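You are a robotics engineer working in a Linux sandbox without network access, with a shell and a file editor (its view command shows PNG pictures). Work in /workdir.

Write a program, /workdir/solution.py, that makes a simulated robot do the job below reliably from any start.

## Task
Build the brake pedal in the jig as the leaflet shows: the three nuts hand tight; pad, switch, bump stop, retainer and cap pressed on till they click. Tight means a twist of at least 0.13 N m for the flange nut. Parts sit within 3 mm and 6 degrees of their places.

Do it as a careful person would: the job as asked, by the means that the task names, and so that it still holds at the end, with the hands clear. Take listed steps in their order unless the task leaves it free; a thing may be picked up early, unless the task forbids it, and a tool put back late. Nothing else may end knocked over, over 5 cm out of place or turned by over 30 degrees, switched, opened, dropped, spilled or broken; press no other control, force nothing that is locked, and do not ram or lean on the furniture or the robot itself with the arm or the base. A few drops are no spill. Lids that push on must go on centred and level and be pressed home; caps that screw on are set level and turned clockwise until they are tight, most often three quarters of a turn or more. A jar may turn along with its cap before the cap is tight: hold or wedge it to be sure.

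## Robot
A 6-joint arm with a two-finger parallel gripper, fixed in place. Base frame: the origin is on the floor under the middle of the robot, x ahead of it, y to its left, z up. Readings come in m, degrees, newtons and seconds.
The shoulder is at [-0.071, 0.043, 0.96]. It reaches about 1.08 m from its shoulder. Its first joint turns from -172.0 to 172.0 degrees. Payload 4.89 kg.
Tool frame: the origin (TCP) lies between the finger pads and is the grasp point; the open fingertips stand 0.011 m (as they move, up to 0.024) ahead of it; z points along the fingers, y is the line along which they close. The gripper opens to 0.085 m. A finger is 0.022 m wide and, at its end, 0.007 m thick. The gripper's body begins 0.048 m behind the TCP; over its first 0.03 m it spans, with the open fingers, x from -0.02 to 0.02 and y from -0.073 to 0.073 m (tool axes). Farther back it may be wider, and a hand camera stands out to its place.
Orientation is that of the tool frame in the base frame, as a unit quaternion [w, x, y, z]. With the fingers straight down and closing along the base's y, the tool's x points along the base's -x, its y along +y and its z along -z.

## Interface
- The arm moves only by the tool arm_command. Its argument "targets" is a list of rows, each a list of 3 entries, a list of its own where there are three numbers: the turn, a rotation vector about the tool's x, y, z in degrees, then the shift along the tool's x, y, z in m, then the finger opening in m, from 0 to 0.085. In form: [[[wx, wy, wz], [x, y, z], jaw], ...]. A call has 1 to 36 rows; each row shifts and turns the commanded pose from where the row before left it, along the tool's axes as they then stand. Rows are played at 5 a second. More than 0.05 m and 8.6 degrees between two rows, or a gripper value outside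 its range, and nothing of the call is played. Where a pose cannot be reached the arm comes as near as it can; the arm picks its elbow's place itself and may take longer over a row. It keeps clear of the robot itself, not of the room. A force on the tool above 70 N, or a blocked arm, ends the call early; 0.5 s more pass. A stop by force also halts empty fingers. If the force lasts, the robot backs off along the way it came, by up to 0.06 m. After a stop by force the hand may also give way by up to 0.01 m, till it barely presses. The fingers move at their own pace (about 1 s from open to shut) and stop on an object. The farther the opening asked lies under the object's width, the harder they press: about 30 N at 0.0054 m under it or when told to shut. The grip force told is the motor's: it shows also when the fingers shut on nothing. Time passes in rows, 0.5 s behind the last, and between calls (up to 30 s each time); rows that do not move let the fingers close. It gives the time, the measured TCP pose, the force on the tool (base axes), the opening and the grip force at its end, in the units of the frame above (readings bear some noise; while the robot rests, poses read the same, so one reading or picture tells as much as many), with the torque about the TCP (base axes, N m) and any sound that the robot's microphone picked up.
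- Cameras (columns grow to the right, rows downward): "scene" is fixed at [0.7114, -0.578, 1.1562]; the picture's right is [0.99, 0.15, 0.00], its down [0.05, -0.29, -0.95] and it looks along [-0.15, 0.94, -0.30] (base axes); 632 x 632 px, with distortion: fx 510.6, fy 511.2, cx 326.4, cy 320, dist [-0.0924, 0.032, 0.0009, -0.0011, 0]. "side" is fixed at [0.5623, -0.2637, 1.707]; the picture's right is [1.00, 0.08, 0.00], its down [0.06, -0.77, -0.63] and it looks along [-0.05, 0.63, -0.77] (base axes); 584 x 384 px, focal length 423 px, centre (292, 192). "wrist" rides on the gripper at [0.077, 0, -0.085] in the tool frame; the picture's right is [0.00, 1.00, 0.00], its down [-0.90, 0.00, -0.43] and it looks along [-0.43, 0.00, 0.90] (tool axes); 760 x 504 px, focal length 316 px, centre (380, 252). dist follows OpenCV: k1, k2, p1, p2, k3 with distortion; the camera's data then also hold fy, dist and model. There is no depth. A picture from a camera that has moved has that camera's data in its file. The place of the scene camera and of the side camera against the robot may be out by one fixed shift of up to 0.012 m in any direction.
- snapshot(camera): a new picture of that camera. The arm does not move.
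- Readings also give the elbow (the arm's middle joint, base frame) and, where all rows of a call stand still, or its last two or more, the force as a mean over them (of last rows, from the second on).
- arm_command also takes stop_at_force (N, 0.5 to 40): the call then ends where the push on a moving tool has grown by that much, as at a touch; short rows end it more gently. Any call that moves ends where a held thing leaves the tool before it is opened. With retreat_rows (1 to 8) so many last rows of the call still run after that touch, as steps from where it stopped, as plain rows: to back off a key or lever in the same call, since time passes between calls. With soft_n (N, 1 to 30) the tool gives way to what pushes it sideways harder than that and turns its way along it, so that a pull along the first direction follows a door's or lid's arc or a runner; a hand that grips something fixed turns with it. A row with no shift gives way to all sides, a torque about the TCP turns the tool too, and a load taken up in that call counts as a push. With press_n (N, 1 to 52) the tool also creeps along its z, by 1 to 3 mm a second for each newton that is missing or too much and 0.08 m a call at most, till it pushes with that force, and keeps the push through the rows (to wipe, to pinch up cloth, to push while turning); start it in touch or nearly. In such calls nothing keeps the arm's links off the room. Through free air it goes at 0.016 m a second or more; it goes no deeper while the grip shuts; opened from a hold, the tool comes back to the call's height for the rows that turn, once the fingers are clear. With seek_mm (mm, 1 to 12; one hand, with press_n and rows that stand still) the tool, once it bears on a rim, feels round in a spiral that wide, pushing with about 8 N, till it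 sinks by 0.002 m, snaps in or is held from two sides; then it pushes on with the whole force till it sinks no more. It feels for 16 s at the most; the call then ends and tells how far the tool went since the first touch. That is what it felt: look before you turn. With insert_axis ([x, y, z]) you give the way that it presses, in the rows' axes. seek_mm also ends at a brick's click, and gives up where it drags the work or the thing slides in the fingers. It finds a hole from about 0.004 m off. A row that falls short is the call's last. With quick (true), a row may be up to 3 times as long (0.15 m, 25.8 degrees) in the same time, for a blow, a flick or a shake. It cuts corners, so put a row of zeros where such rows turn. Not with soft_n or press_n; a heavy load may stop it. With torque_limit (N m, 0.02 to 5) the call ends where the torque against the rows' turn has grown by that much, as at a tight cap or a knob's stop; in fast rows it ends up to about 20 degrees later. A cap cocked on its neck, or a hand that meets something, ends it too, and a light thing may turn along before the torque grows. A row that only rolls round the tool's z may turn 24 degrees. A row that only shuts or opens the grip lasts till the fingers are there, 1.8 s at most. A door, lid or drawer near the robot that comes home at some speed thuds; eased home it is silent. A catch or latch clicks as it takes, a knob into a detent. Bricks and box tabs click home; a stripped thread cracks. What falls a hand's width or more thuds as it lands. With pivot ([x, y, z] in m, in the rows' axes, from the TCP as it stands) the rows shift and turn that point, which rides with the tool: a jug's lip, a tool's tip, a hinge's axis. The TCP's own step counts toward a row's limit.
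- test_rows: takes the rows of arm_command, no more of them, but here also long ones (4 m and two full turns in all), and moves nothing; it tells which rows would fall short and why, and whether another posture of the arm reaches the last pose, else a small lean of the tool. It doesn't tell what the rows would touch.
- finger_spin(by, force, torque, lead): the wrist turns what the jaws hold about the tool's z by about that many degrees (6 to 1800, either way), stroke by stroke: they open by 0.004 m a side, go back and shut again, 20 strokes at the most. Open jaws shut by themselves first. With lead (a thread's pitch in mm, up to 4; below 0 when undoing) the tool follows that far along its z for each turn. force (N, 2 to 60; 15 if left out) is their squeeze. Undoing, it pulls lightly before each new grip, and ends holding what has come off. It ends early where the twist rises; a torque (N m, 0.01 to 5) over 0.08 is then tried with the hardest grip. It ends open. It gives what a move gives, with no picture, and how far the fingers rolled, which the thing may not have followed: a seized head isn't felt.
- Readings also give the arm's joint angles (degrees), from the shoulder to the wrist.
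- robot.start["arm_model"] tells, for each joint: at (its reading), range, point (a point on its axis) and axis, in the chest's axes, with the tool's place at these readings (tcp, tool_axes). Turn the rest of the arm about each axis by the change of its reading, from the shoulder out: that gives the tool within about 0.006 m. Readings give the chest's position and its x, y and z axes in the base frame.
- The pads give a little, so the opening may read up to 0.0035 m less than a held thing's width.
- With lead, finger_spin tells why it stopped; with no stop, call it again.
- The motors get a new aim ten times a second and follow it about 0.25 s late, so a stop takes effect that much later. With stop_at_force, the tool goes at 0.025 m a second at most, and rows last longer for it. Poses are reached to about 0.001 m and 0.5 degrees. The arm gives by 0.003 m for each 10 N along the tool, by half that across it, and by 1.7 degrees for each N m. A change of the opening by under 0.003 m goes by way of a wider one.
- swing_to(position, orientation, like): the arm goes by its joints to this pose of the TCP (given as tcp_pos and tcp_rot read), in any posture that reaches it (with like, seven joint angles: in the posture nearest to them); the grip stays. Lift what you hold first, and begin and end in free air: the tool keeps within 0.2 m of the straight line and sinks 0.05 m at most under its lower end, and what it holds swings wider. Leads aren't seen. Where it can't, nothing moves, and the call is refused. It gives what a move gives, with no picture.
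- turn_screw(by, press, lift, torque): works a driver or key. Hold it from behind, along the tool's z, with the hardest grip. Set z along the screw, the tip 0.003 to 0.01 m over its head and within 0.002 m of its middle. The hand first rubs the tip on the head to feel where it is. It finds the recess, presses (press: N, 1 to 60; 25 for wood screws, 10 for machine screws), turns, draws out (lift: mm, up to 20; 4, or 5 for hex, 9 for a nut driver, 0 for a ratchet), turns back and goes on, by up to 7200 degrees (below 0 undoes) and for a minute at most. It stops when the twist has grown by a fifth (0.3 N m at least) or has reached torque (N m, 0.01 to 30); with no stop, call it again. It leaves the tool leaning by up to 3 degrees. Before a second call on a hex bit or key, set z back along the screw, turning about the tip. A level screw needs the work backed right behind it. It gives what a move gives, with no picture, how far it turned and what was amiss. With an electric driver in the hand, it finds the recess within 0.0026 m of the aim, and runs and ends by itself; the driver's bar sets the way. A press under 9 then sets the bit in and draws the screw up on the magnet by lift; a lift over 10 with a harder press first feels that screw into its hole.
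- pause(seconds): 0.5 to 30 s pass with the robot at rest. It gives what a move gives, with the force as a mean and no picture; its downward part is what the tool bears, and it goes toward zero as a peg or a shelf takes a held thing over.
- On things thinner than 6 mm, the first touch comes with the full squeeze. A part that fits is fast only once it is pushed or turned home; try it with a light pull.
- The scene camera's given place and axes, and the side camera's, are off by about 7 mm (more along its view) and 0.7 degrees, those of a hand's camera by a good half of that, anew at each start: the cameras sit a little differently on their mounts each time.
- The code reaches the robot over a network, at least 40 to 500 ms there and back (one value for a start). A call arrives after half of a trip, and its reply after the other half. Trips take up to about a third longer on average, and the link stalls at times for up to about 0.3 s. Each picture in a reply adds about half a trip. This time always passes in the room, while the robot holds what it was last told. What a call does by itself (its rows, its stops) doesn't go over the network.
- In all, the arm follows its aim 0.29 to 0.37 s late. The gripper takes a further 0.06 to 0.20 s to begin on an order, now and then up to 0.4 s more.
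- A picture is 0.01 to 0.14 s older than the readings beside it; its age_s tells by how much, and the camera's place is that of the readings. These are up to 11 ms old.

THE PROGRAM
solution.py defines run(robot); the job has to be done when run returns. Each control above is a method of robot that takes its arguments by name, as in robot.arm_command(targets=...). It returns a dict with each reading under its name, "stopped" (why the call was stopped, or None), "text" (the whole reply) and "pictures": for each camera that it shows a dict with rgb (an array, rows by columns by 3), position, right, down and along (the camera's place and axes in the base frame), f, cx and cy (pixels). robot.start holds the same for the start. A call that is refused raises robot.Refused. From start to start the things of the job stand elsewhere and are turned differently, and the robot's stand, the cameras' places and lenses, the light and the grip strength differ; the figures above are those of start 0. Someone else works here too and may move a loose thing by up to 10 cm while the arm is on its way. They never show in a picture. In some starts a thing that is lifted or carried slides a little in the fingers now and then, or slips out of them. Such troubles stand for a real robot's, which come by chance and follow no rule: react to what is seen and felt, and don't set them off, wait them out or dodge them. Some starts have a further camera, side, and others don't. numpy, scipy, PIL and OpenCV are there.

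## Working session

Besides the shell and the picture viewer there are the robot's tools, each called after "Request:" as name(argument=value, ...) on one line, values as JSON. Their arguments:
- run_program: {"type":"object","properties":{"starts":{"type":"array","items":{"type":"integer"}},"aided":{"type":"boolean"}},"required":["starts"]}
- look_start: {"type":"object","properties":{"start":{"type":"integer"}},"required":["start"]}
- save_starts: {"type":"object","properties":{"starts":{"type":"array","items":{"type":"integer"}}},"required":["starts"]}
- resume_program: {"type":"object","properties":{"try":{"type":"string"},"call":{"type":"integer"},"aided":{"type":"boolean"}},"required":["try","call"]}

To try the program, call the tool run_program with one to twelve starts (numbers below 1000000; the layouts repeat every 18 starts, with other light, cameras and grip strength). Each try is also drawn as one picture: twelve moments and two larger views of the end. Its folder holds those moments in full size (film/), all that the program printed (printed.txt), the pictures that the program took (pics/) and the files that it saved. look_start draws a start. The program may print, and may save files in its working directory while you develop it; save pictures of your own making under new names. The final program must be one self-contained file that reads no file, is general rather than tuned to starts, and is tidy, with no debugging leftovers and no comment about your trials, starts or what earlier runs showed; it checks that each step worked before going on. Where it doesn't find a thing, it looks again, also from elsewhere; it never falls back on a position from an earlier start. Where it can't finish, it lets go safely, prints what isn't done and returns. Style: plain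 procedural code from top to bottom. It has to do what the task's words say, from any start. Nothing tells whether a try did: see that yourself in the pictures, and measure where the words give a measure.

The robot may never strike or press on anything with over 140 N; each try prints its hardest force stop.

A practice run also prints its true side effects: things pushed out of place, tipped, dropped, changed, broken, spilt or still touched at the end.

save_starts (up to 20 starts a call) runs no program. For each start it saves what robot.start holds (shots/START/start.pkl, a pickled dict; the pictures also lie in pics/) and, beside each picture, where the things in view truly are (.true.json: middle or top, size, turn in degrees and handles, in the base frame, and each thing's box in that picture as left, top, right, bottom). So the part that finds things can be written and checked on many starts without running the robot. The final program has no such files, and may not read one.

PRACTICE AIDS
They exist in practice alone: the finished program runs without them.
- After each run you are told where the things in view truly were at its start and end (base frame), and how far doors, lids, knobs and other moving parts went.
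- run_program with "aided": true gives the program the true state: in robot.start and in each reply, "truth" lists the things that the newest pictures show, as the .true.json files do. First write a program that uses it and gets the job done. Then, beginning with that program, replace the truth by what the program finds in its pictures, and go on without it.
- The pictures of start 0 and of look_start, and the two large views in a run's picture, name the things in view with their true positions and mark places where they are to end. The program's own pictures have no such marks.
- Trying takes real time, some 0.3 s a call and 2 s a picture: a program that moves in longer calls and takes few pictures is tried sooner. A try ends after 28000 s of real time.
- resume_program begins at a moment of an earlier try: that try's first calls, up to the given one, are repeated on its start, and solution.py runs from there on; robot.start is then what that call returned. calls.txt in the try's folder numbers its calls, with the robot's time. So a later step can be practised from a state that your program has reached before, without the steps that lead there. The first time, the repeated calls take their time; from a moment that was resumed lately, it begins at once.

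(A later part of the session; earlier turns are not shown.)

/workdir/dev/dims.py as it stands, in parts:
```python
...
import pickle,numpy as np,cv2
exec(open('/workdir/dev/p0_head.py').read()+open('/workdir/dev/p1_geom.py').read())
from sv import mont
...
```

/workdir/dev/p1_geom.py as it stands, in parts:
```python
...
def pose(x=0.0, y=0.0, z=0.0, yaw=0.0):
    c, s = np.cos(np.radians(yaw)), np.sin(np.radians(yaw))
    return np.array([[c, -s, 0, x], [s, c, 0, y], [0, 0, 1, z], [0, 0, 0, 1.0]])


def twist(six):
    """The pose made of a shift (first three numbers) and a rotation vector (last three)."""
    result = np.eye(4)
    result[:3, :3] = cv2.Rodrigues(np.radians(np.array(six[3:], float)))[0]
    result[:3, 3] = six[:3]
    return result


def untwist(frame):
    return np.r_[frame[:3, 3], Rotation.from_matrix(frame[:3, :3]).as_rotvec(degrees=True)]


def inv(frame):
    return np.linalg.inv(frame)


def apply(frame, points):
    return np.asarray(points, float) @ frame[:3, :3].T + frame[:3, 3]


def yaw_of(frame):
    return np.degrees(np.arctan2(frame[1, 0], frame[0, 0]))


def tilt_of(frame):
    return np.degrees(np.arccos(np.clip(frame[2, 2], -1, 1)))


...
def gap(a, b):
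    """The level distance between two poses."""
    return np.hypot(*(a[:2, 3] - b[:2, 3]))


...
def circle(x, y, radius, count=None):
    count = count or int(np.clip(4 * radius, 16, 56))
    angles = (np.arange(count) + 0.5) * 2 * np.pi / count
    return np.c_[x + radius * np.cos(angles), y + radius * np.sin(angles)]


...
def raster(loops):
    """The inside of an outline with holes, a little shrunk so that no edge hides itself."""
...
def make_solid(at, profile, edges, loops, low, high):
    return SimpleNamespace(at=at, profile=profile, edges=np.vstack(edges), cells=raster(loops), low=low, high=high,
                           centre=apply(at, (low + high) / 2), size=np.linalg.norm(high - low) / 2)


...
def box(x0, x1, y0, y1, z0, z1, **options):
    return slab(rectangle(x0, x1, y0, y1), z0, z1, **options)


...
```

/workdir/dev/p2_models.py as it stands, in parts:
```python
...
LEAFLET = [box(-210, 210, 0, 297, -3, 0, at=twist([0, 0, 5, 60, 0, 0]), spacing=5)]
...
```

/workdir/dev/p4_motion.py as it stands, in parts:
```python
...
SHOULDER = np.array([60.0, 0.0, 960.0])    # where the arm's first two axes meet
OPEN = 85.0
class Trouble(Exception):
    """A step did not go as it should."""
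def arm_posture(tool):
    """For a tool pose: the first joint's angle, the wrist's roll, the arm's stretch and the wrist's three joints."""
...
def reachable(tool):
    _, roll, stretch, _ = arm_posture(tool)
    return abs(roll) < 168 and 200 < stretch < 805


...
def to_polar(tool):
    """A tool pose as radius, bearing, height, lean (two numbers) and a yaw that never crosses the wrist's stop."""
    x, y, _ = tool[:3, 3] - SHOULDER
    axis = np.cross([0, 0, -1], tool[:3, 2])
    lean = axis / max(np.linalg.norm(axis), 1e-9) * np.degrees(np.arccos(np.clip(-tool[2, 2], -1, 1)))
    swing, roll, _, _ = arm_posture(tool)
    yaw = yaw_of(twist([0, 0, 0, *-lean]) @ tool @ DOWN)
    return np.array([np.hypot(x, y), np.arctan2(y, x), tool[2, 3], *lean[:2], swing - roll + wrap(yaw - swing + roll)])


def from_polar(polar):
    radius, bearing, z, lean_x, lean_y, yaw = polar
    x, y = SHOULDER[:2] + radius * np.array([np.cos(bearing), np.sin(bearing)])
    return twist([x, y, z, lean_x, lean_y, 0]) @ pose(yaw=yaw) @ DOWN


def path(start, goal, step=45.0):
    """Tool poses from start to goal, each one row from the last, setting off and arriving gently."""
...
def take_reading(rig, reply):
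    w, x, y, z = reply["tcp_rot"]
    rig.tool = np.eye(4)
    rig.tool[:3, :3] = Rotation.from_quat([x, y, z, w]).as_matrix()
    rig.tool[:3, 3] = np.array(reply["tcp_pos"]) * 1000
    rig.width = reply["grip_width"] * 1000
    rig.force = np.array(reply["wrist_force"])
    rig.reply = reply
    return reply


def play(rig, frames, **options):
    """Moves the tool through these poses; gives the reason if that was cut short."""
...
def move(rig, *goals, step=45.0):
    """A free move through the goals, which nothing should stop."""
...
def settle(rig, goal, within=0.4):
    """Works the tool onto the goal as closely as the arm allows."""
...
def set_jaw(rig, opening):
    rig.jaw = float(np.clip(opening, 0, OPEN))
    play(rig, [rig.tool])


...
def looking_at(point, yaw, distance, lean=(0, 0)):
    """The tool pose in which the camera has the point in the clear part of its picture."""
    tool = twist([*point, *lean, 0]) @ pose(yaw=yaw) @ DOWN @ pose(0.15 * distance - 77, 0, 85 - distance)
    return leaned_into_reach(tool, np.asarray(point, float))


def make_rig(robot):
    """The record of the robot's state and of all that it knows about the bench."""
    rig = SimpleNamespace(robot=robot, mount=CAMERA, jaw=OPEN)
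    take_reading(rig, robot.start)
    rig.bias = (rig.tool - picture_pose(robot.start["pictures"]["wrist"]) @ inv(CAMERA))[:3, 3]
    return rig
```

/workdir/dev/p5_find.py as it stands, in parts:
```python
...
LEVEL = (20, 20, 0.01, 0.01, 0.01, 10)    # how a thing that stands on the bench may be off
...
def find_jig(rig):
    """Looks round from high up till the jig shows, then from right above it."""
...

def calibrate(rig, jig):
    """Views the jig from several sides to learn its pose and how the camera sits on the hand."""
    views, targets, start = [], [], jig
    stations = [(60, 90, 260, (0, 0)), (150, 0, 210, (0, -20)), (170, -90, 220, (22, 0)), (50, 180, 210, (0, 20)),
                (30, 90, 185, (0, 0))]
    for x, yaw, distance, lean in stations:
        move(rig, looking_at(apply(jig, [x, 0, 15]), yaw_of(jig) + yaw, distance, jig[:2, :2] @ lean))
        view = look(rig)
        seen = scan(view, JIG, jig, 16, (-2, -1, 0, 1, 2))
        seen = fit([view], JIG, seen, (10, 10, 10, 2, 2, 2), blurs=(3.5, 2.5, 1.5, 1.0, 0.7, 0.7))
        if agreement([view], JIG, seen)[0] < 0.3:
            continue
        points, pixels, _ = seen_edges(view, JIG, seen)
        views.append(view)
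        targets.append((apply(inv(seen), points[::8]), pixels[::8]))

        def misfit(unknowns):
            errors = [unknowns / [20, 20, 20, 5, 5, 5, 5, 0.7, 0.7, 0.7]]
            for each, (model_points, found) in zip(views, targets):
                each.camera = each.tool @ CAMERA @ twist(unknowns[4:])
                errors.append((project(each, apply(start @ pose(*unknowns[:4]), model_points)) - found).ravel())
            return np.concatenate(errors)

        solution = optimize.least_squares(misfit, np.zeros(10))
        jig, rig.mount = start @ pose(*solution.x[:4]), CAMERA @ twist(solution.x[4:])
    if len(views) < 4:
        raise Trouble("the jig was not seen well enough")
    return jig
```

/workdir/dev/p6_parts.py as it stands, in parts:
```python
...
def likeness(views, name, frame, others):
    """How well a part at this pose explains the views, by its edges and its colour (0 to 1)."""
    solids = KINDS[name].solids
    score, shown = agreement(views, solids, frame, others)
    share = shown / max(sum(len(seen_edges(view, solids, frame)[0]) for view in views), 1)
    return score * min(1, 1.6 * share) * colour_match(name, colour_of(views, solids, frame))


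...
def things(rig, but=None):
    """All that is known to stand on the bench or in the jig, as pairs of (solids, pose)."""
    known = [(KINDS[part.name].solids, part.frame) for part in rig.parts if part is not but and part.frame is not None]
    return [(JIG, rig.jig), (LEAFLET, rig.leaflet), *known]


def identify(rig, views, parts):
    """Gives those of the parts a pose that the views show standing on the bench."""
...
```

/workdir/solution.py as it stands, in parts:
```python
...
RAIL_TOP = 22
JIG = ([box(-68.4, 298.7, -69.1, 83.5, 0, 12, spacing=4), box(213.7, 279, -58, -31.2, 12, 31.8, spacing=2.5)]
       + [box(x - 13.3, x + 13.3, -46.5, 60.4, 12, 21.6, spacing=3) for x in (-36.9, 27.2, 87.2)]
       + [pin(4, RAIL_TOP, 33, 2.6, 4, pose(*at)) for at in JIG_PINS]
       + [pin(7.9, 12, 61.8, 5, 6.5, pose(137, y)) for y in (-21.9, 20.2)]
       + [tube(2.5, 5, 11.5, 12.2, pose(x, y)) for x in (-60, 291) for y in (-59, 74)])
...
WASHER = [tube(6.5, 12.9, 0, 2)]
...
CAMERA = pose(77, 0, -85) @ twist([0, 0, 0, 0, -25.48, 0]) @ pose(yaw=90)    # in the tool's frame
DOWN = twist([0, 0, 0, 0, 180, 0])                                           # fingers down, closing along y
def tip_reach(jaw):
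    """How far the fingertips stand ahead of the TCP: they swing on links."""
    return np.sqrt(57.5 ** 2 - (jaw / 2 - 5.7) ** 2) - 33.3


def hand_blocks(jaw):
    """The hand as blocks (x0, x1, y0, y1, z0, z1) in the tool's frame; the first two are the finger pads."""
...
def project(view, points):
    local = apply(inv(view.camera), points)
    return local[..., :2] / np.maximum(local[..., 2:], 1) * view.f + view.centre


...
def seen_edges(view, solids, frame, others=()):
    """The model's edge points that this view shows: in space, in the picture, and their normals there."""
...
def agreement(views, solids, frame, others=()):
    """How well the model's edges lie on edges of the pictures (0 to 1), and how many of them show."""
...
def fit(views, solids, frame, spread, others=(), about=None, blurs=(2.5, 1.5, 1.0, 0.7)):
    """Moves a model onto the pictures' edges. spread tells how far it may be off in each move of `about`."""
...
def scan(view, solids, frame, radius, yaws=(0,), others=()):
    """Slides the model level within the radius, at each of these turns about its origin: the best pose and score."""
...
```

View /workdir/m2.png

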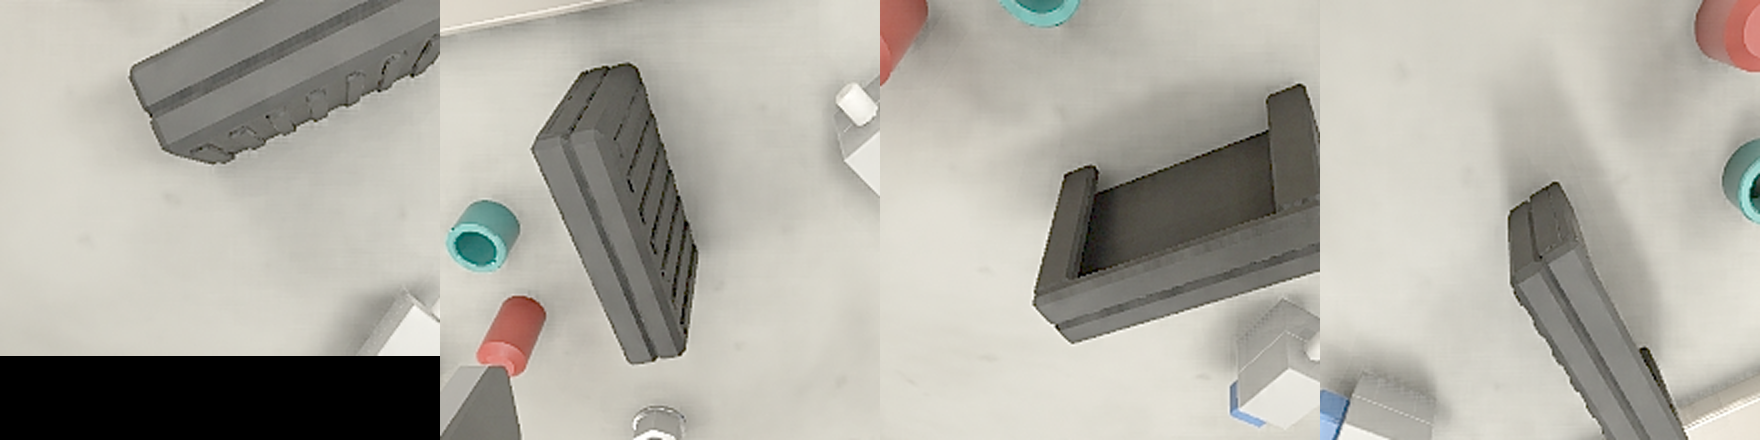

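```bash
cd /workdir
cd dev; python - <<'E'
s=open('p1_geom.py').read()
s=s.replace('''    return SimpleNamespace(at=at, profile=profile, edges=np.vstack(edges), cells=raster(loops), low=low, high=high,
                           centre=apply(at, (low + high) / 2), size=np.linalg.norm(high - low) / 2)
''','''    return SimpleNamespace(at=at, profile=profile, edges=np.vstack(edges), outline=loops[0], cells=raster(loops),
                           low=low, high=high, centre=apply(at, (low + high) / 2), size=np.linalg.norm(high - low) / 2)
''')
open('p1_geom.py','w').write(s)
s=open('p4_motion.py').read()
s=s.replace('''    axis = np.cross([0, 0, -1], tool[:3, 2])
    lean = axis / max(np.linalg.norm(axis), 1e-9) * np.degrees(np.arccos(np.clip(-tool[2, 2], -1, 1)))
    swing, roll, _, _ = arm_posture(tool)
    yaw = yaw_of(twist([0, 0, 0, *-lean]) @ tool @ DOWN)
''','''    axis = np.cross((tool @ DOWN)[2, :3], [0, 0, 1])
    lean = axis / max(np.linalg.norm(axis), 1e-9) * tilt_of(tool @ DOWN)
    swing, roll, _, _ = arm_posture(tool)
    yaw = yaw_of(tool @ DOWN @ twist([0, 0, 0, *-lean]))
''')
s=s.replace("    return twist([x, y, z, lean_x, lean_y, 0]) @ pose(yaw=yaw) @ DOWN\n","    return pose(x, y, z, yaw) @ twist([0, 0, 0, lean_x, lean_y, 0]) @ DOWN\n")
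s=s.replace("rig = SimpleNamespace(robot=robot, mount=CAMERA, jaw=OPEN)","rig = SimpleNamespace(robot=robot, mount=CAMERA, jaw=OPEN, parts=[], carried=None, held=None, sounds=[])")
s=s.replace('''    rig.reply = reply
''','''    rig.reply = reply
''')
open('p4_motion.py','w').write(s)
E
cat > p7_room.py <<'E'


# ---------------------------------------------------------------- room for the hand

MARGINS = (0.5, 1.5, 3, 5, 8)
MAP_SIZE = 900
CLEAR_HEIGHT = 128    # above the bench: higher than the finished pedal
BACK_OF_BENCH = [box(-600, 900, 345, 700, 0, 160, spacing=200), box(-600, 900, 470, 700, 0, 900, spacing=200)]
LEAFLET_ROOM = [box(-212, 212, y, 175, 0, min(1.74 * y + 16, 266), spacing=200) for y in range(-3, 150, 6)]


def hand_points(jaw):
    """Points all over the hand, in the tool's frame."""
    points = []
    for k, block in enumerate(hand_blocks(jaw)):
        spacing = 3 if k < 4 else 6 if k < 15 else 9
        x, y, z = (np.linspace(low, high, int((high - low) / spacing) + 2) for low, high in block.reshape(3, 2))
        grid = np.stack(np.meshgrid(x, y, z[::-1][::2 if k < 15 else 3]), -1).reshape(-1, 3)
        outside = (grid[:, 2] == z[-1]) | np.isin(grid[:, 0], x[[0, -1]]) | np.isin(grid[:, 1], y[[0, -1]])
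        points.append(grid[outside] + [0, 0, 0 if k < 2 else 1])
    return np.vstack(points)


def height_map(standing, corner, floor):
    """How high the things stand, in cells of 1 mm from the corner on."""
    shapes = []
    for solids, frame in standing:
        for solid in solids:
            placed = frame @ solid.at
            points = apply(placed, solid.edges[:, :3])
            if solid.profile is None and placed[2, 2] > 0.999:
                outline = solid.outline @ placed[:2, :2].T + placed[:2, 3]
            else:
                outline = cv2.convexHull(points[:, :2].astype(np.float32))[:, 0]
            shapes.append((points[:, 2].max(), np.round((outline - corner) * 16).astype(np.int32)))
    top = np.full((MAP_SIZE, MAP_SIZE), floor, np.float32)
    for z, outline in sorted(shapes, key=lambda shape: shape[0]):
        cv2.fillPoly(top, [outline], float(z), shift=4)
    return top


def surroundings(rig, centre, part, with_part=False):
    """Height maps round the centre, one for each margin by which things other than the part are widened."""
    corner = centre[:2] - MAP_SIZE / 2
    standing = [thing for thing in things(rig, part) if thing[0] is not LEAFLET]
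    top = height_map(standing + [(BACK_OF_BENCH, rig.jig), (LEAFLET_ROOM, rig.leaflet)], corner, rig.jig[2, 3])
    own = height_map([(KINDS[part.name].solids, part.frame)] if with_part else [], corner, 0)
    discs = [cv2.getStructuringElement(cv2.MORPH_ELLIPSE, (2 * int(margin) + 1,) * 2) for margin in MARGINS]
    return SimpleNamespace(corner=corner, tops=[np.maximum(cv2.dilate(top, disc), own) for disc in discs])


def clearance(room, tool, hand):
    """The widest margin with which the hand (as points) and the wrist can come straight down to this pose."""
    joints = arm_posture(tool)[3]
    wrist = [joints + offset for offset in np.c_[np.vstack([circle(0, 0, 60, 8), [(0, 0)]]), np.full(9, -65)]]
    points = np.vstack([apply(tool, hand), *wrist])
    columns, rows = np.clip(np.round(points[:, :2] - room.corner), 0, MAP_SIZE - 1).astype(int).T
    return max([0] + [margin for margin, top in zip(MARGINS, room.tops) if (points[:, 2] > top[rows, columns]).all()])


def moving_points(rig):
    """The hand and what it carries, in the tool's frame."""
    points = hand_points(rig.width)[::5]
    return np.vstack([points, apply(rig.held, KINDS[rig.carried.name].points[::3])]) if rig.carried else points


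def raised(rig, tool, points):
    """The tool pose, lifted till the points that ride with it are above all that stands on the bench."""
    return pose(z=max(0, rig.jig[2, 3] + CLEAR_HEIGHT - apply(tool, points)[:, 2].min())) @ tool


def travel(rig, goal):
    """Goes up, across and down to the goal, keeping within reach and away from the leaflet."""
    points = moving_points(rig)
    start, end = raised(rig, rig.tool, points), raised(rig, goal, points)

    def free(tool):
        x, y, z = apply(inv(rig.leaflet) @ tool, points).T
        return arm_posture(tool)[2] < 808 and not ((np.abs(x) < 230) & (z < 280) & (y > z / 1.74 - 20)).any()

    def drawn_in(tool):
        polar = to_polar(tool)
        return from_polar([min(polar[0], 600), *polar[1:]])

    if gap(rig.tool, goal) < 6 and np.linalg.norm(untwist(inv(rig.tool) @ goal)[3:]) < 6:
        stops = []
    elif all(free(tool) for tool in path(start, end)):
        stops = [start, end]
    else:
        stops = [start, drawn_in(start), drawn_in(end), end]
    move(rig, *stops, goal, step=35.0 if rig.carried else 48.0)
E
cat > p8_handle.py <<'E'


# ---------------------------------------------------------------- taking hold of a part

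ALL_ROUND = np.arange(0, 360, 10)

# Ways to hold each kind: x, y, height of the fingertips, width, and the directions in which the fingers may close.
GRIPS = {
    "housing": [(25, 64.65, 30, 6.7, (90, 270)), (0, 0, 58, 9.8, ALL_ROUND)],
    "washer": [(0, 0, -1.8, 25.8, ALL_ROUND), (0, 0, 0.3, 25.8, ALL_ROUND)],
    "lower bush": [(0, 0, 6, 18, ALL_ROUND)],
    "bump stop": [(0, 0, 10, 15.9, ALL_ROUND)],
    "switch": [(0, 0, 10, 20, (0, 180))],
    "arm": [(111, 0.55, 4, 22.1, (90.5, 270.5))],
    "upper bush": [(0, 0, 10.5, 26, ALL_ROUND)],
    "rod": [(0, 0, 1.5, 19.6, (-30, -20, -10, 0, 10, 20, 30, 150, 160, 170, 180, 190, 200, 210))],
    "sleeve": [(0, 0, 2.5, 17.9, ALL_ROUND)],
    "retainer": [(0, 0, 2, 17.9, ALL_ROUND)],
    "spacer": [(0, 0, 30, 16.8, ALL_ROUND), (0, 0, 38, 16.8, ALL_ROUND)],
    "spring": [(0, 0, 2.5, 23, (-22, 158))],
    "cover": [(24, 39.25, 6.5, 10.9, (90, 270))],
    "nut": [(0, 0, 3, 16.7, np.arange(0, 360, 60))],
    "pad": [(0, 0.75, 22, 67.6, (0, 180)), (0, 0.75, 28, 15.5, (90, 270))],
    "cap": [(0, 0, 2, 16, ALL_ROUND)],
}


def grips_of(name, leans):
    """Tool poses in the part's frame, leaning about the line along which the fingers close."""
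    for rank, (x, y, z, width, directions) in enumerate(GRIPS[name]):
        for direction in directions:
            for lean in leans:
                corner = 11 * np.sin(np.radians(lean)) / (0.15 + abs(np.sin(np.radians(lean))))
                tips = pose(x, y, z + (11 - abs(corner)) * abs(np.sin(np.radians(lean))), direction - 90)
                tool = tips @ twist([0, 0, 0, 0, lean, 0]) @ DOWN @ pose(corner, 0, -tip_reach(width))
                yield SimpleNamespace(tool=tool, width=width, lean=abs(lean), rank=rank)


def goals_like(name, goal):
    """All poses in which the part is as good as at the goal."""
    return [goal @ pose(yaw=yaw) for yaw in np.arange(0, 360, KINDS[name].period or 7.5)]


def within_reach(rig, tool, hanging):
    """Whether the arm gets to this pose from above, with something hanging so far below the TCP."""
    high = pose(z=max(0, rig.jig[2, 3] + CLEAR_HEIGHT + hanging - tool[2, 3])) @ tool
    return reachable(tool) and reachable(high)


def best_placing(rig, room, grip, goals, drop):
    """Of the part's goals, the one with the most room for the hand that holds it so: its worth, and that goal."""
    hand = np.vstack([hand_points(grip.width), hand_points(grip.width + 6)])
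    best = (0, None)
    for goal in goals:
        tool = pose(z=drop) @ goal @ grip.tool
        if within_reach(rig, tool, grip.tool[2, 3]):
            margin = clearance(room, tool, hand)
            worth = margin and margin + 1 - abs(arm_posture(tool)[1]) / 180
            best = max(best, (worth, goal), key=lambda entry: entry[0])
    return best


def choose_grip(rig, part, leans, goal=None, drop=0):
    """The grip with the most room where the part lies, and at its goal if that is given; None if there is none."""
    here = surroundings(rig, part.frame[:3, 3], part, with_part=True)
    there = None if goal is None else surroundings(rig, goal[:3, 3], part)
    hands, placings = {}, {}
    best, best_worth = None, -np.inf
    for grip in grips_of(part.name, leans):
        tool = part.frame @ grip.tool
        if not within_reach(rig, tool, grip.tool[2, 3]):
            continue
        for spare in (12, 7):
            if (grip.width, spare) not in hands:
                hands[grip.width, spare] = hand_points(grip.width + spare)
            margin = clearance(here, tool, hands[grip.width, spare])
            if margin and there:
                key = (grip.rank, grip.lean, yaw_of(grip.tool) if KINDS[part.name].period == 360 else 0)
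                if key not in placings:
                    placings[key] = best_placing(rig, there, grip, goals_like(part.name, goal), drop)[0]
                margin = min(margin, 2 * placings[key])
            worth = min(margin, 5) + 0.1 * margin + 0.3 * spare - 4 * grip.rank - 0.3 * grip.lean
            worth -= abs(arm_posture(tool)[1]) / 180
            if margin and worth > best_worth:
                best, best_worth = SimpleNamespace(**vars(grip), opening=grip.width + spare, margin=margin), worth
    return best


def lower_to(rig, tool, force=6.0, **options):
    """Moves slowly to the pose, stopping at a touch; gives how far above it the tool ended."""
    count = int(np.linalg.norm(tool[:3, 3] - rig.tool[:3, 3]) / 4) + 1
    change = untwist(inv(rig.tool) @ tool)
    rig.stopped = play(rig, [rig.tool @ twist(change * (k + 1) / count) for k in range(count)], stop_at_force=force,
                       **options)
    return rig.tool[2, 3] - tool[2, 3]


def check_part(rig, part, views, radius=8):
    """Refines the part's pose from new views; False if it is no longer there."""
    sort = KINDS[part.name]
    others = things(rig, part)
    turns = (-4, -2, 0, 2, 4) if sort.period else (0,)
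    frame = scan(views[0], sort.solids, part.frame, radius, turns, others, sort.middle)
    frame = fit(views, sort.solids, frame, LEVEL, others, about=frame @ pose(*sort.middle))
    if likeness(views, part.name, frame, others) < 0.3:
        return False
    part.frame = frame
    return True


def grasp(rig, part, grip):
    """Takes the part with this grip after a last look at it; False if it has moved or was missed."""
    sort = KINDS[part.name]
    tool = part.frame @ grip.tool
    rise = max(apply(part.frame, sort.points)[:, 2].max() + 18 - (tool[2, 3] - tip_reach(grip.width)), 32)
    rig.jaw = min(grip.opening, OPEN)
    travel(rig, pose(z=rise) @ tool)
    settle(rig, pose(z=rise) @ tool, 1.0)
    if not check_part(rig, part, [look(rig)]) or gap(part.frame @ grip.tool, tool) > max(3, grip.margin):
        return False
    tool = part.frame @ grip.tool
    settle(rig, pose(z=rise) @ tool, 1.0)
    if lower_to(rig, tool) > 2.5:
        move(rig, pose(z=rise) @ rig.tool)
        return False
    settle(rig, tool, 0.5)
    set_jaw(rig, 0)
    if not -4.5 < rig.width - grip.width < 2:
        set_jaw(rig, grip.opening)
        move(rig, pose(z=rise) @ rig.tool)
        return False
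    off = untwist(inv(rig.tool) @ tool)
    rig.carried, rig.held, rig.grip = part, twist(off * [1, 0, 1, 0, 1, 0]) @ inv(grip.tool), grip
    part.frame = None
    return True


def let_go(rig, spare=6):
    """Opens the fingers and lifts them off the part."""
    part = rig.carried
    part.frame = rig.tool @ rig.held
    rig.carried = None
    set_jaw(rig, rig.grip.width + spare)
E
cat > p9_build.py <<'E'


# ---------------------------------------------------------------- the survey

def feel_bench(rig):
    """The bench's height, from a touch of the shut fingers on the jig's plate."""
    rig.jaw = 0.0
    plate = rig.jig @ pose(205, 15, 12 + tip_reach(0), 90) @ DOWN
    move(rig, pose(z=110) @ plate, pose(z=8) @ plate)
    lower_to(rig, pose(z=-6) @ plate, 4.0)
    height = rig.tool[2, 3] - tip_reach(0) - 12
    touched = rig.stopped
    rig.jaw = OPEN
    move(rig, pose(z=110) @ plate)
    if not touched:
        raise Trouble("the jig's plate was not felt")
    return height


def find_leaflet(rig, views):
    """The pose of the leaflet that stands behind the jig."""
    frame = scan(views[0], LEAFLET, rig.jig @ pose(115, 230, 0), 160, range(-16, 17, 2))
    frame = scan(views[0], LEAFLET, frame, 20, (-1, 0, 1))
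    return fit(views, LEAFLET, frame, LEVEL, blurs=(4, 2.5, 1.5))


def survey(rig):
    """Views of the whole bench, each place from at least two sides."""
    stations = [(-200, 140, 90), (150, 140, 90), (500, 140, 90), (500, -110, 90), (150, -110, 90), (-200, -110, 90),
                (-280, 30, 180), (-50, 30, 180), (180, 30, 180), (410, 30, 180), (620, 30, 180)]
    views = []
    for x, y, yaw in stations:
        move(rig, looking_at(apply(rig.jig, [x, y, 0]), yaw_of(rig.jig) + yaw, 335), step=48.0)
        views.append(look(rig))
    return views


def find_washers(rig, views, washers):
    """Finds washers on the rack: on a bar, leaning against one or lying between them."""
    rack = next(part.frame for part in rig.parts if part.name == "rack")
    others = things(rig)
    starts = [pose(bar, 0, 12) for bar in (-30, 30)] + [pose(x, 0, 4) for x in (-12, 12)]
    starts += [twist([bar + 8 * side, 0, 10, 0, 32 * side, 0]) for bar in (-30, 30) for side in (-1, 1)]
    offers = []
    for start in starts:
        for view in views[:2]:
            frame = scan(view, WASHER, rack @ start, 16)
            frame = fit(views, WASHER, frame, (10, 10, 3, 8, 8, 0.01), others)
            offers.append((agreement(views, WASHER, frame, others)[0], frame))
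    for score, frame in sorted(offers, key=lambda offer: -offer[0]):
        waiting = [part for part in washers if part.frame is None]
        if score > 0.35 and waiting and all(gap(frame, other) > 18 for solids, other in things(rig) if solids is WASHER):
            waiting[0].frame, waiting[0].score = frame, score


def close_views(rig, point, distance, yaws):
    views = []
    rig.jaw = OPEN
    for yaw in yaws:
        travel(rig, looking_at(point, yaw, distance))
        views.append(look(rig))
    return views


def prepare(rig):
    rig.jig, overview = find_jig(rig)
    views = calibrate(rig)
    rig.leaflet = find_leaflet(rig, [overview])
    views += survey(rig)
    rig.leaflet = fit(views, LEAFLET, rig.leaflet, LEVEL, blurs=(4, 2.5, 1.5))
    rig.parts = [SimpleNamespace(name=name, frame=None, fitted=False) for name in KINDS for _ in range(KINDS[name].count)]
    identify(rig, views, [part for part in rig.parts if part.name != "washer"])
    rack = next(part for part in rig.parts if part.name == "rack")
    views = close_views(rig, rack.frame[:3, 3], 200, yaw_of(rig.jig) + np.array([180, 90, 0]))
    check_part(rig, rack, views)
    find_washers(rig, views, [part for part in rig.parts if part.name == "washer"])
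E
python - <<'E'
s=open('p5_find.py').read()
a=s.index('def calibrate(')
s=s[:a]+'''def calibrate(rig):
    """Views the jig from several sides and feels its height, to learn its pose and how the camera sits on the hand."""
    views, targets, start = [], [], rig.jig

    def solve(height, doubt):
        def misfit(unknowns):
            errors = [(unknowns - np.eye(10)[2] * (height - start[2, 3])) / [20, 20, doubt, 5, 5, 5, 5, 0.7, 0.7, 0.7]]
            rig.jig, rig.mount = start @ pose(*unknowns[:4]), CAMERA @ twist(unknowns[4:])
            for each, (model_points, found) in zip(views, targets):
                each.camera = each.tool @ rig.mount
                errors.append((project(each, apply(rig.jig, model_points)) - found).ravel())
            return np.concatenate(errors)
        misfit(optimize.least_squares(misfit, np.zeros(10)).x)

    stations = [(60, 90, 260, (0, 0)), (150, 0, 215, (0, -20)), (170, -90, 225, (22, 0)), (50, 180, 215, (0, 20)),
                (30, 90, 195, (0, 0))]
    for x, yaw, distance, lean in stations:
        move(rig, looking_at(apply(rig.jig, [x, 0, 15]), yaw_of(rig.jig) + yaw, distance, rig.jig[:2, :2] @ lean))
        view = look(rig)
        seen = scan(view, JIG, rig.jig, 16, (-2, -1, 0, 1, 2))
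        seen = fit([view], JIG, seen, (10, 10, 10, 2, 2, 2), blurs=(3.5, 2.5, 1.5, 1.0, 0.7, 0.7))
        if agreement([view], JIG, seen)[0] > 0.3:
            points, pixels, _ = seen_edges(view, JIG, seen)
            views.append(view)
            targets.append((apply(inv(seen), points[::8]), pixels[::8]))
            solve(start[2, 3], 20)
    if len(views) < 4:
        raise Trouble("the jig was not seen well enough")
    solve(feel_bench(rig), 0.1)
    return views
'''
open('p5_find.py','w').write(s)
E
cat > t_dev.py <<'E'
import pickle,time,os,base64,traceback,zlib
np.set_printoptions(suppress=True,linewidth=200,precision=2)
LOGF=open('log.txt','w');NCALL=[0];NV=[0];T0=time.time()
def say(*a):
    LOGF.write(f'[{NCALL[0]} {time.time()-T0:.0f}s] '+' '.join(str(np.round(x,2)) if isinstance(x,(float,np.ndarray,np.floating)) else str(x) for x in a)+'\n');LOGF.flush()
class Spy:
    def __init__(s,robot): s._r=robot;s.start=robot.start;s.Refused=robot.Refused
    def __getattr__(s,n):
        f=getattr(s._r,n)
        def g(**k):
            r=f(**k);NCALL[0]+=1
            if n!='snapshot':
                extra={a:b for a,b in r.items() if a not in ('stopped','text','clock','tcp_pos','tcp_rot','wrist_force','ft_torque','grip_width','grip_force','joint angles','elbow','chest position','chest axes','pictures','truth','joints allow a turn about the tool\'s z of')}
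                opts={a:b for a,b in k.items() if a!='targets'}
                if r.get('stopped') or extra or opts or VERBOSE: say('  >',n,len(k.get('targets',[])),opts,'p',np.array(r['tcp_pos'])*1000,'F',r['wrist_force'],'T',r['ft_torque'],'w',r['grip_width'],r['stopped'] or '',extra or '')
            return r
        return g
VERBOSE=False
def state(rig): return {k:v for k,v in vars(rig).items() if k not in ('robot','reply')}
_look=look
def look(rig):
    v=_look(rig);NV[0]+=1
    ok,png=cv2.imencode('.png',v.rgb)
    pickle.dump((png,v.tool,v.jaw,v.f,v.centre,state(rig)),open(f'v{NV[0]:03d}.pkl','wb'));v.n=NV[0];say('  view',NV[0])
    return v
def checkpoint(rig,name):
    pickle.dump((state(rig),NCALL[0],NV[0]),open(f'cp_{name}.pkl','wb'));say('CHECKPOINT',name,'call',NCALL[0],'clock',rig.reply['clock'])
def dev_rig(robot):
    robot=Spy(robot)
    if 'RESUME' in globals():
        st,NCALL[0],NV[0]=pickle.loads(zlib.decompress(base64.b64decode(RESUME)))
        rig=SimpleNamespace(robot=robot,**st);rig.reply={'clock':0}
        if 'tcp_pos' in robot.start: take_reading(rig,robot.start)
        return rig,True
    return make_rig(robot),False
def rel(rig,frame): return untwist(inv(rig.jig@pose(z=RAIL_TOP))@frame)
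E
cat > build.py <<'E'
import sys,glob,base64,zlib,pickle
# usage: build.py [tail.py ...] [cp file]  -> /workdir/solution.py
src=''.join(open(f).read() for f in sorted(glob.glob('/workdir/dev/p[0-9]*_*.py')))
for t in sys.argv[1:]:
    if t.endswith('.pkl'):
        b=open(t,'rb').read();src+='\nRESUME=%r\n'%base64.b64encode(zlib.compress(b)).decode();print('resume at call',pickle.loads(b)[1])
    else: src+='\n\n'+open('/workdir/dev/'+t).read()
compile(src,'solution.py','exec')
open('/workdir/solution.py','w').write(src)
print(len(src.splitlines()),'lines')
E
cat > t_a.py <<'E'
def run(robot):
    global VERBOSE
    rig,resumed=dev_rig(robot)
    if not resumed:
        prepare(rig)
        say('jig',untwist(rig.jig),'mount',untwist(inv(CAMERA)@rig.mount))
        for p in rig.parts: say(p.name,None if p.frame is None else rel(rig,p.frame),getattr(p,'score',None))
        checkpoint(rig,'prepared')
    VERBOSE=True
    part=rig.parts[0];goal=rig.jig@pose(z=RAIL_TOP)
    grip=choose_grip(rig,part,(0,10,-10,20,-20,30,-30,40,-40),goal)
    say(vars(grip))
    say(grasp(rig,part,grip))
    take_reading(rig,rig.robot.pause(seconds=0.5))
    move(rig,pose(z=30)@rig.tool,step=10)
    take_reading(rig,rig.robot.pause(seconds=1))
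    look(rig)
    checkpoint(rig,'lifted')
    travel(rig,pose(z=20)@goal@inv(rig.held))
    settle(rig,pose(z=20)@goal@inv(rig.held))
    look(rig)
    checkpoint(rig,'hover')
E
python - <<'E'
import sys; sys.path.insert(0,'/workdir/dev')
from lib import *
T=twist([500,300,900,0,0,0])@twist([0,0,0,20,-10,0])@pose(yaw=130)@DOWN
print(np.abs(from_polar(to_polar(T))-T).max(),len(hand_points(20)))
d='/workdir/runs/009_start1';S=pickle.load(open(d+'/survey.pkl','rb'));F=pickle.load(open(d+'/found.pkl','rb'))
rig=SimpleNamespace(jig=S['jig'],leaflet=F['leaflet'],parts=F['parts'])
for p in rig.parts:
    if p.frame is None or p.name=='rack': continue
    t=time.time();g=choose_grip(rig,p,(0,10,-10,20,-20,30,-30,40,-40))
    print(p.name,round(np.hypot(*(p.frame[:2,3]-SHOULDER[:2]))),g and (g.rank,g.lean,g.margin,g.opening,round(arm_posture(p.frame@g.tool)[1])),round(time.time()-t,1))
E
python build.py t_dev.py t_a.py
```

```text
5.684341886080802e-14 2300
housing 1041 (1, 40, 8, 21.8, 1) 0.1
cover 941 (0, 20, 8, 22.9, -40) 0.0
arm 685 (0, 0, 8, 34.1, -78) 0.0
rod 854 (0, 0, 8, 31.6, -1) 0.1
pad 969 (0, 20, 8, 79.6, -11) 0.0
switch 896 (0, 10, 8, 32, 73) 0.0
spring 899 (0, 10, 8, 35, 48) 0.0
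spacer 572 (0, 0, 8, 28.8, 4) 0.5
spacer 766 (0, 0, 8, 28.8, 1) 0.5
bump stop 671 (0, 0, 8, 27.9, 0) 0.3
retainer 671 (0, 0, 8, 29.9, -4) 0.3
sleeve 898 (0, 10, 8, 29.9, 3) 0.2
cap 705 (0, 0, 8, 28, 1) 0.3
lower bush 1032 (0, 40, 8, 30, -1) 0.1
upper bush 789 (0, 0, 8, 38, -15) 0.2
nut 764 (0, 0, 8, 28.7, 3) 0.1
nut 803 (0, 0, 8, 28.7, 13) 0.1
nut 544 (0, 0, 8, 28.7, 3) 0.1
1218 lines
```

```bash
cd /workdir; ls dev; wc -l dev/p*.py
```

```text
ba.py
build.py
c1.py
c2.py
c3.py
c4.py
c5.py
c6.py
c7.py
c8.py
c9.py
d1.py
d2.py
d3.py
d4.py
dims.py
geo.py
lib.py
meas.py
mot0.py
p0_head.py
p1_geom.py
p2_models.py
p3_vision.py
p4_motion.py
p5_find.py
p6_parts.py
p7_room.py
p8_handle.py
p9_build.py
sv.py
t_a.py
t_dev.py
t_first.py
t_survey.py
   12 dev/p0_head.py
  189 dev/p1_geom.py
   92 dev/p2_models.py
  181 dev/p3_vision.py
  138 dev/p4_motion.py
   77 dev/p5_find.py
  157 dev/p6_parts.py
   91 dev/p7_room.py
  143 dev/p8_handle.py
   76 dev/p9_build.py
 1156 total
```

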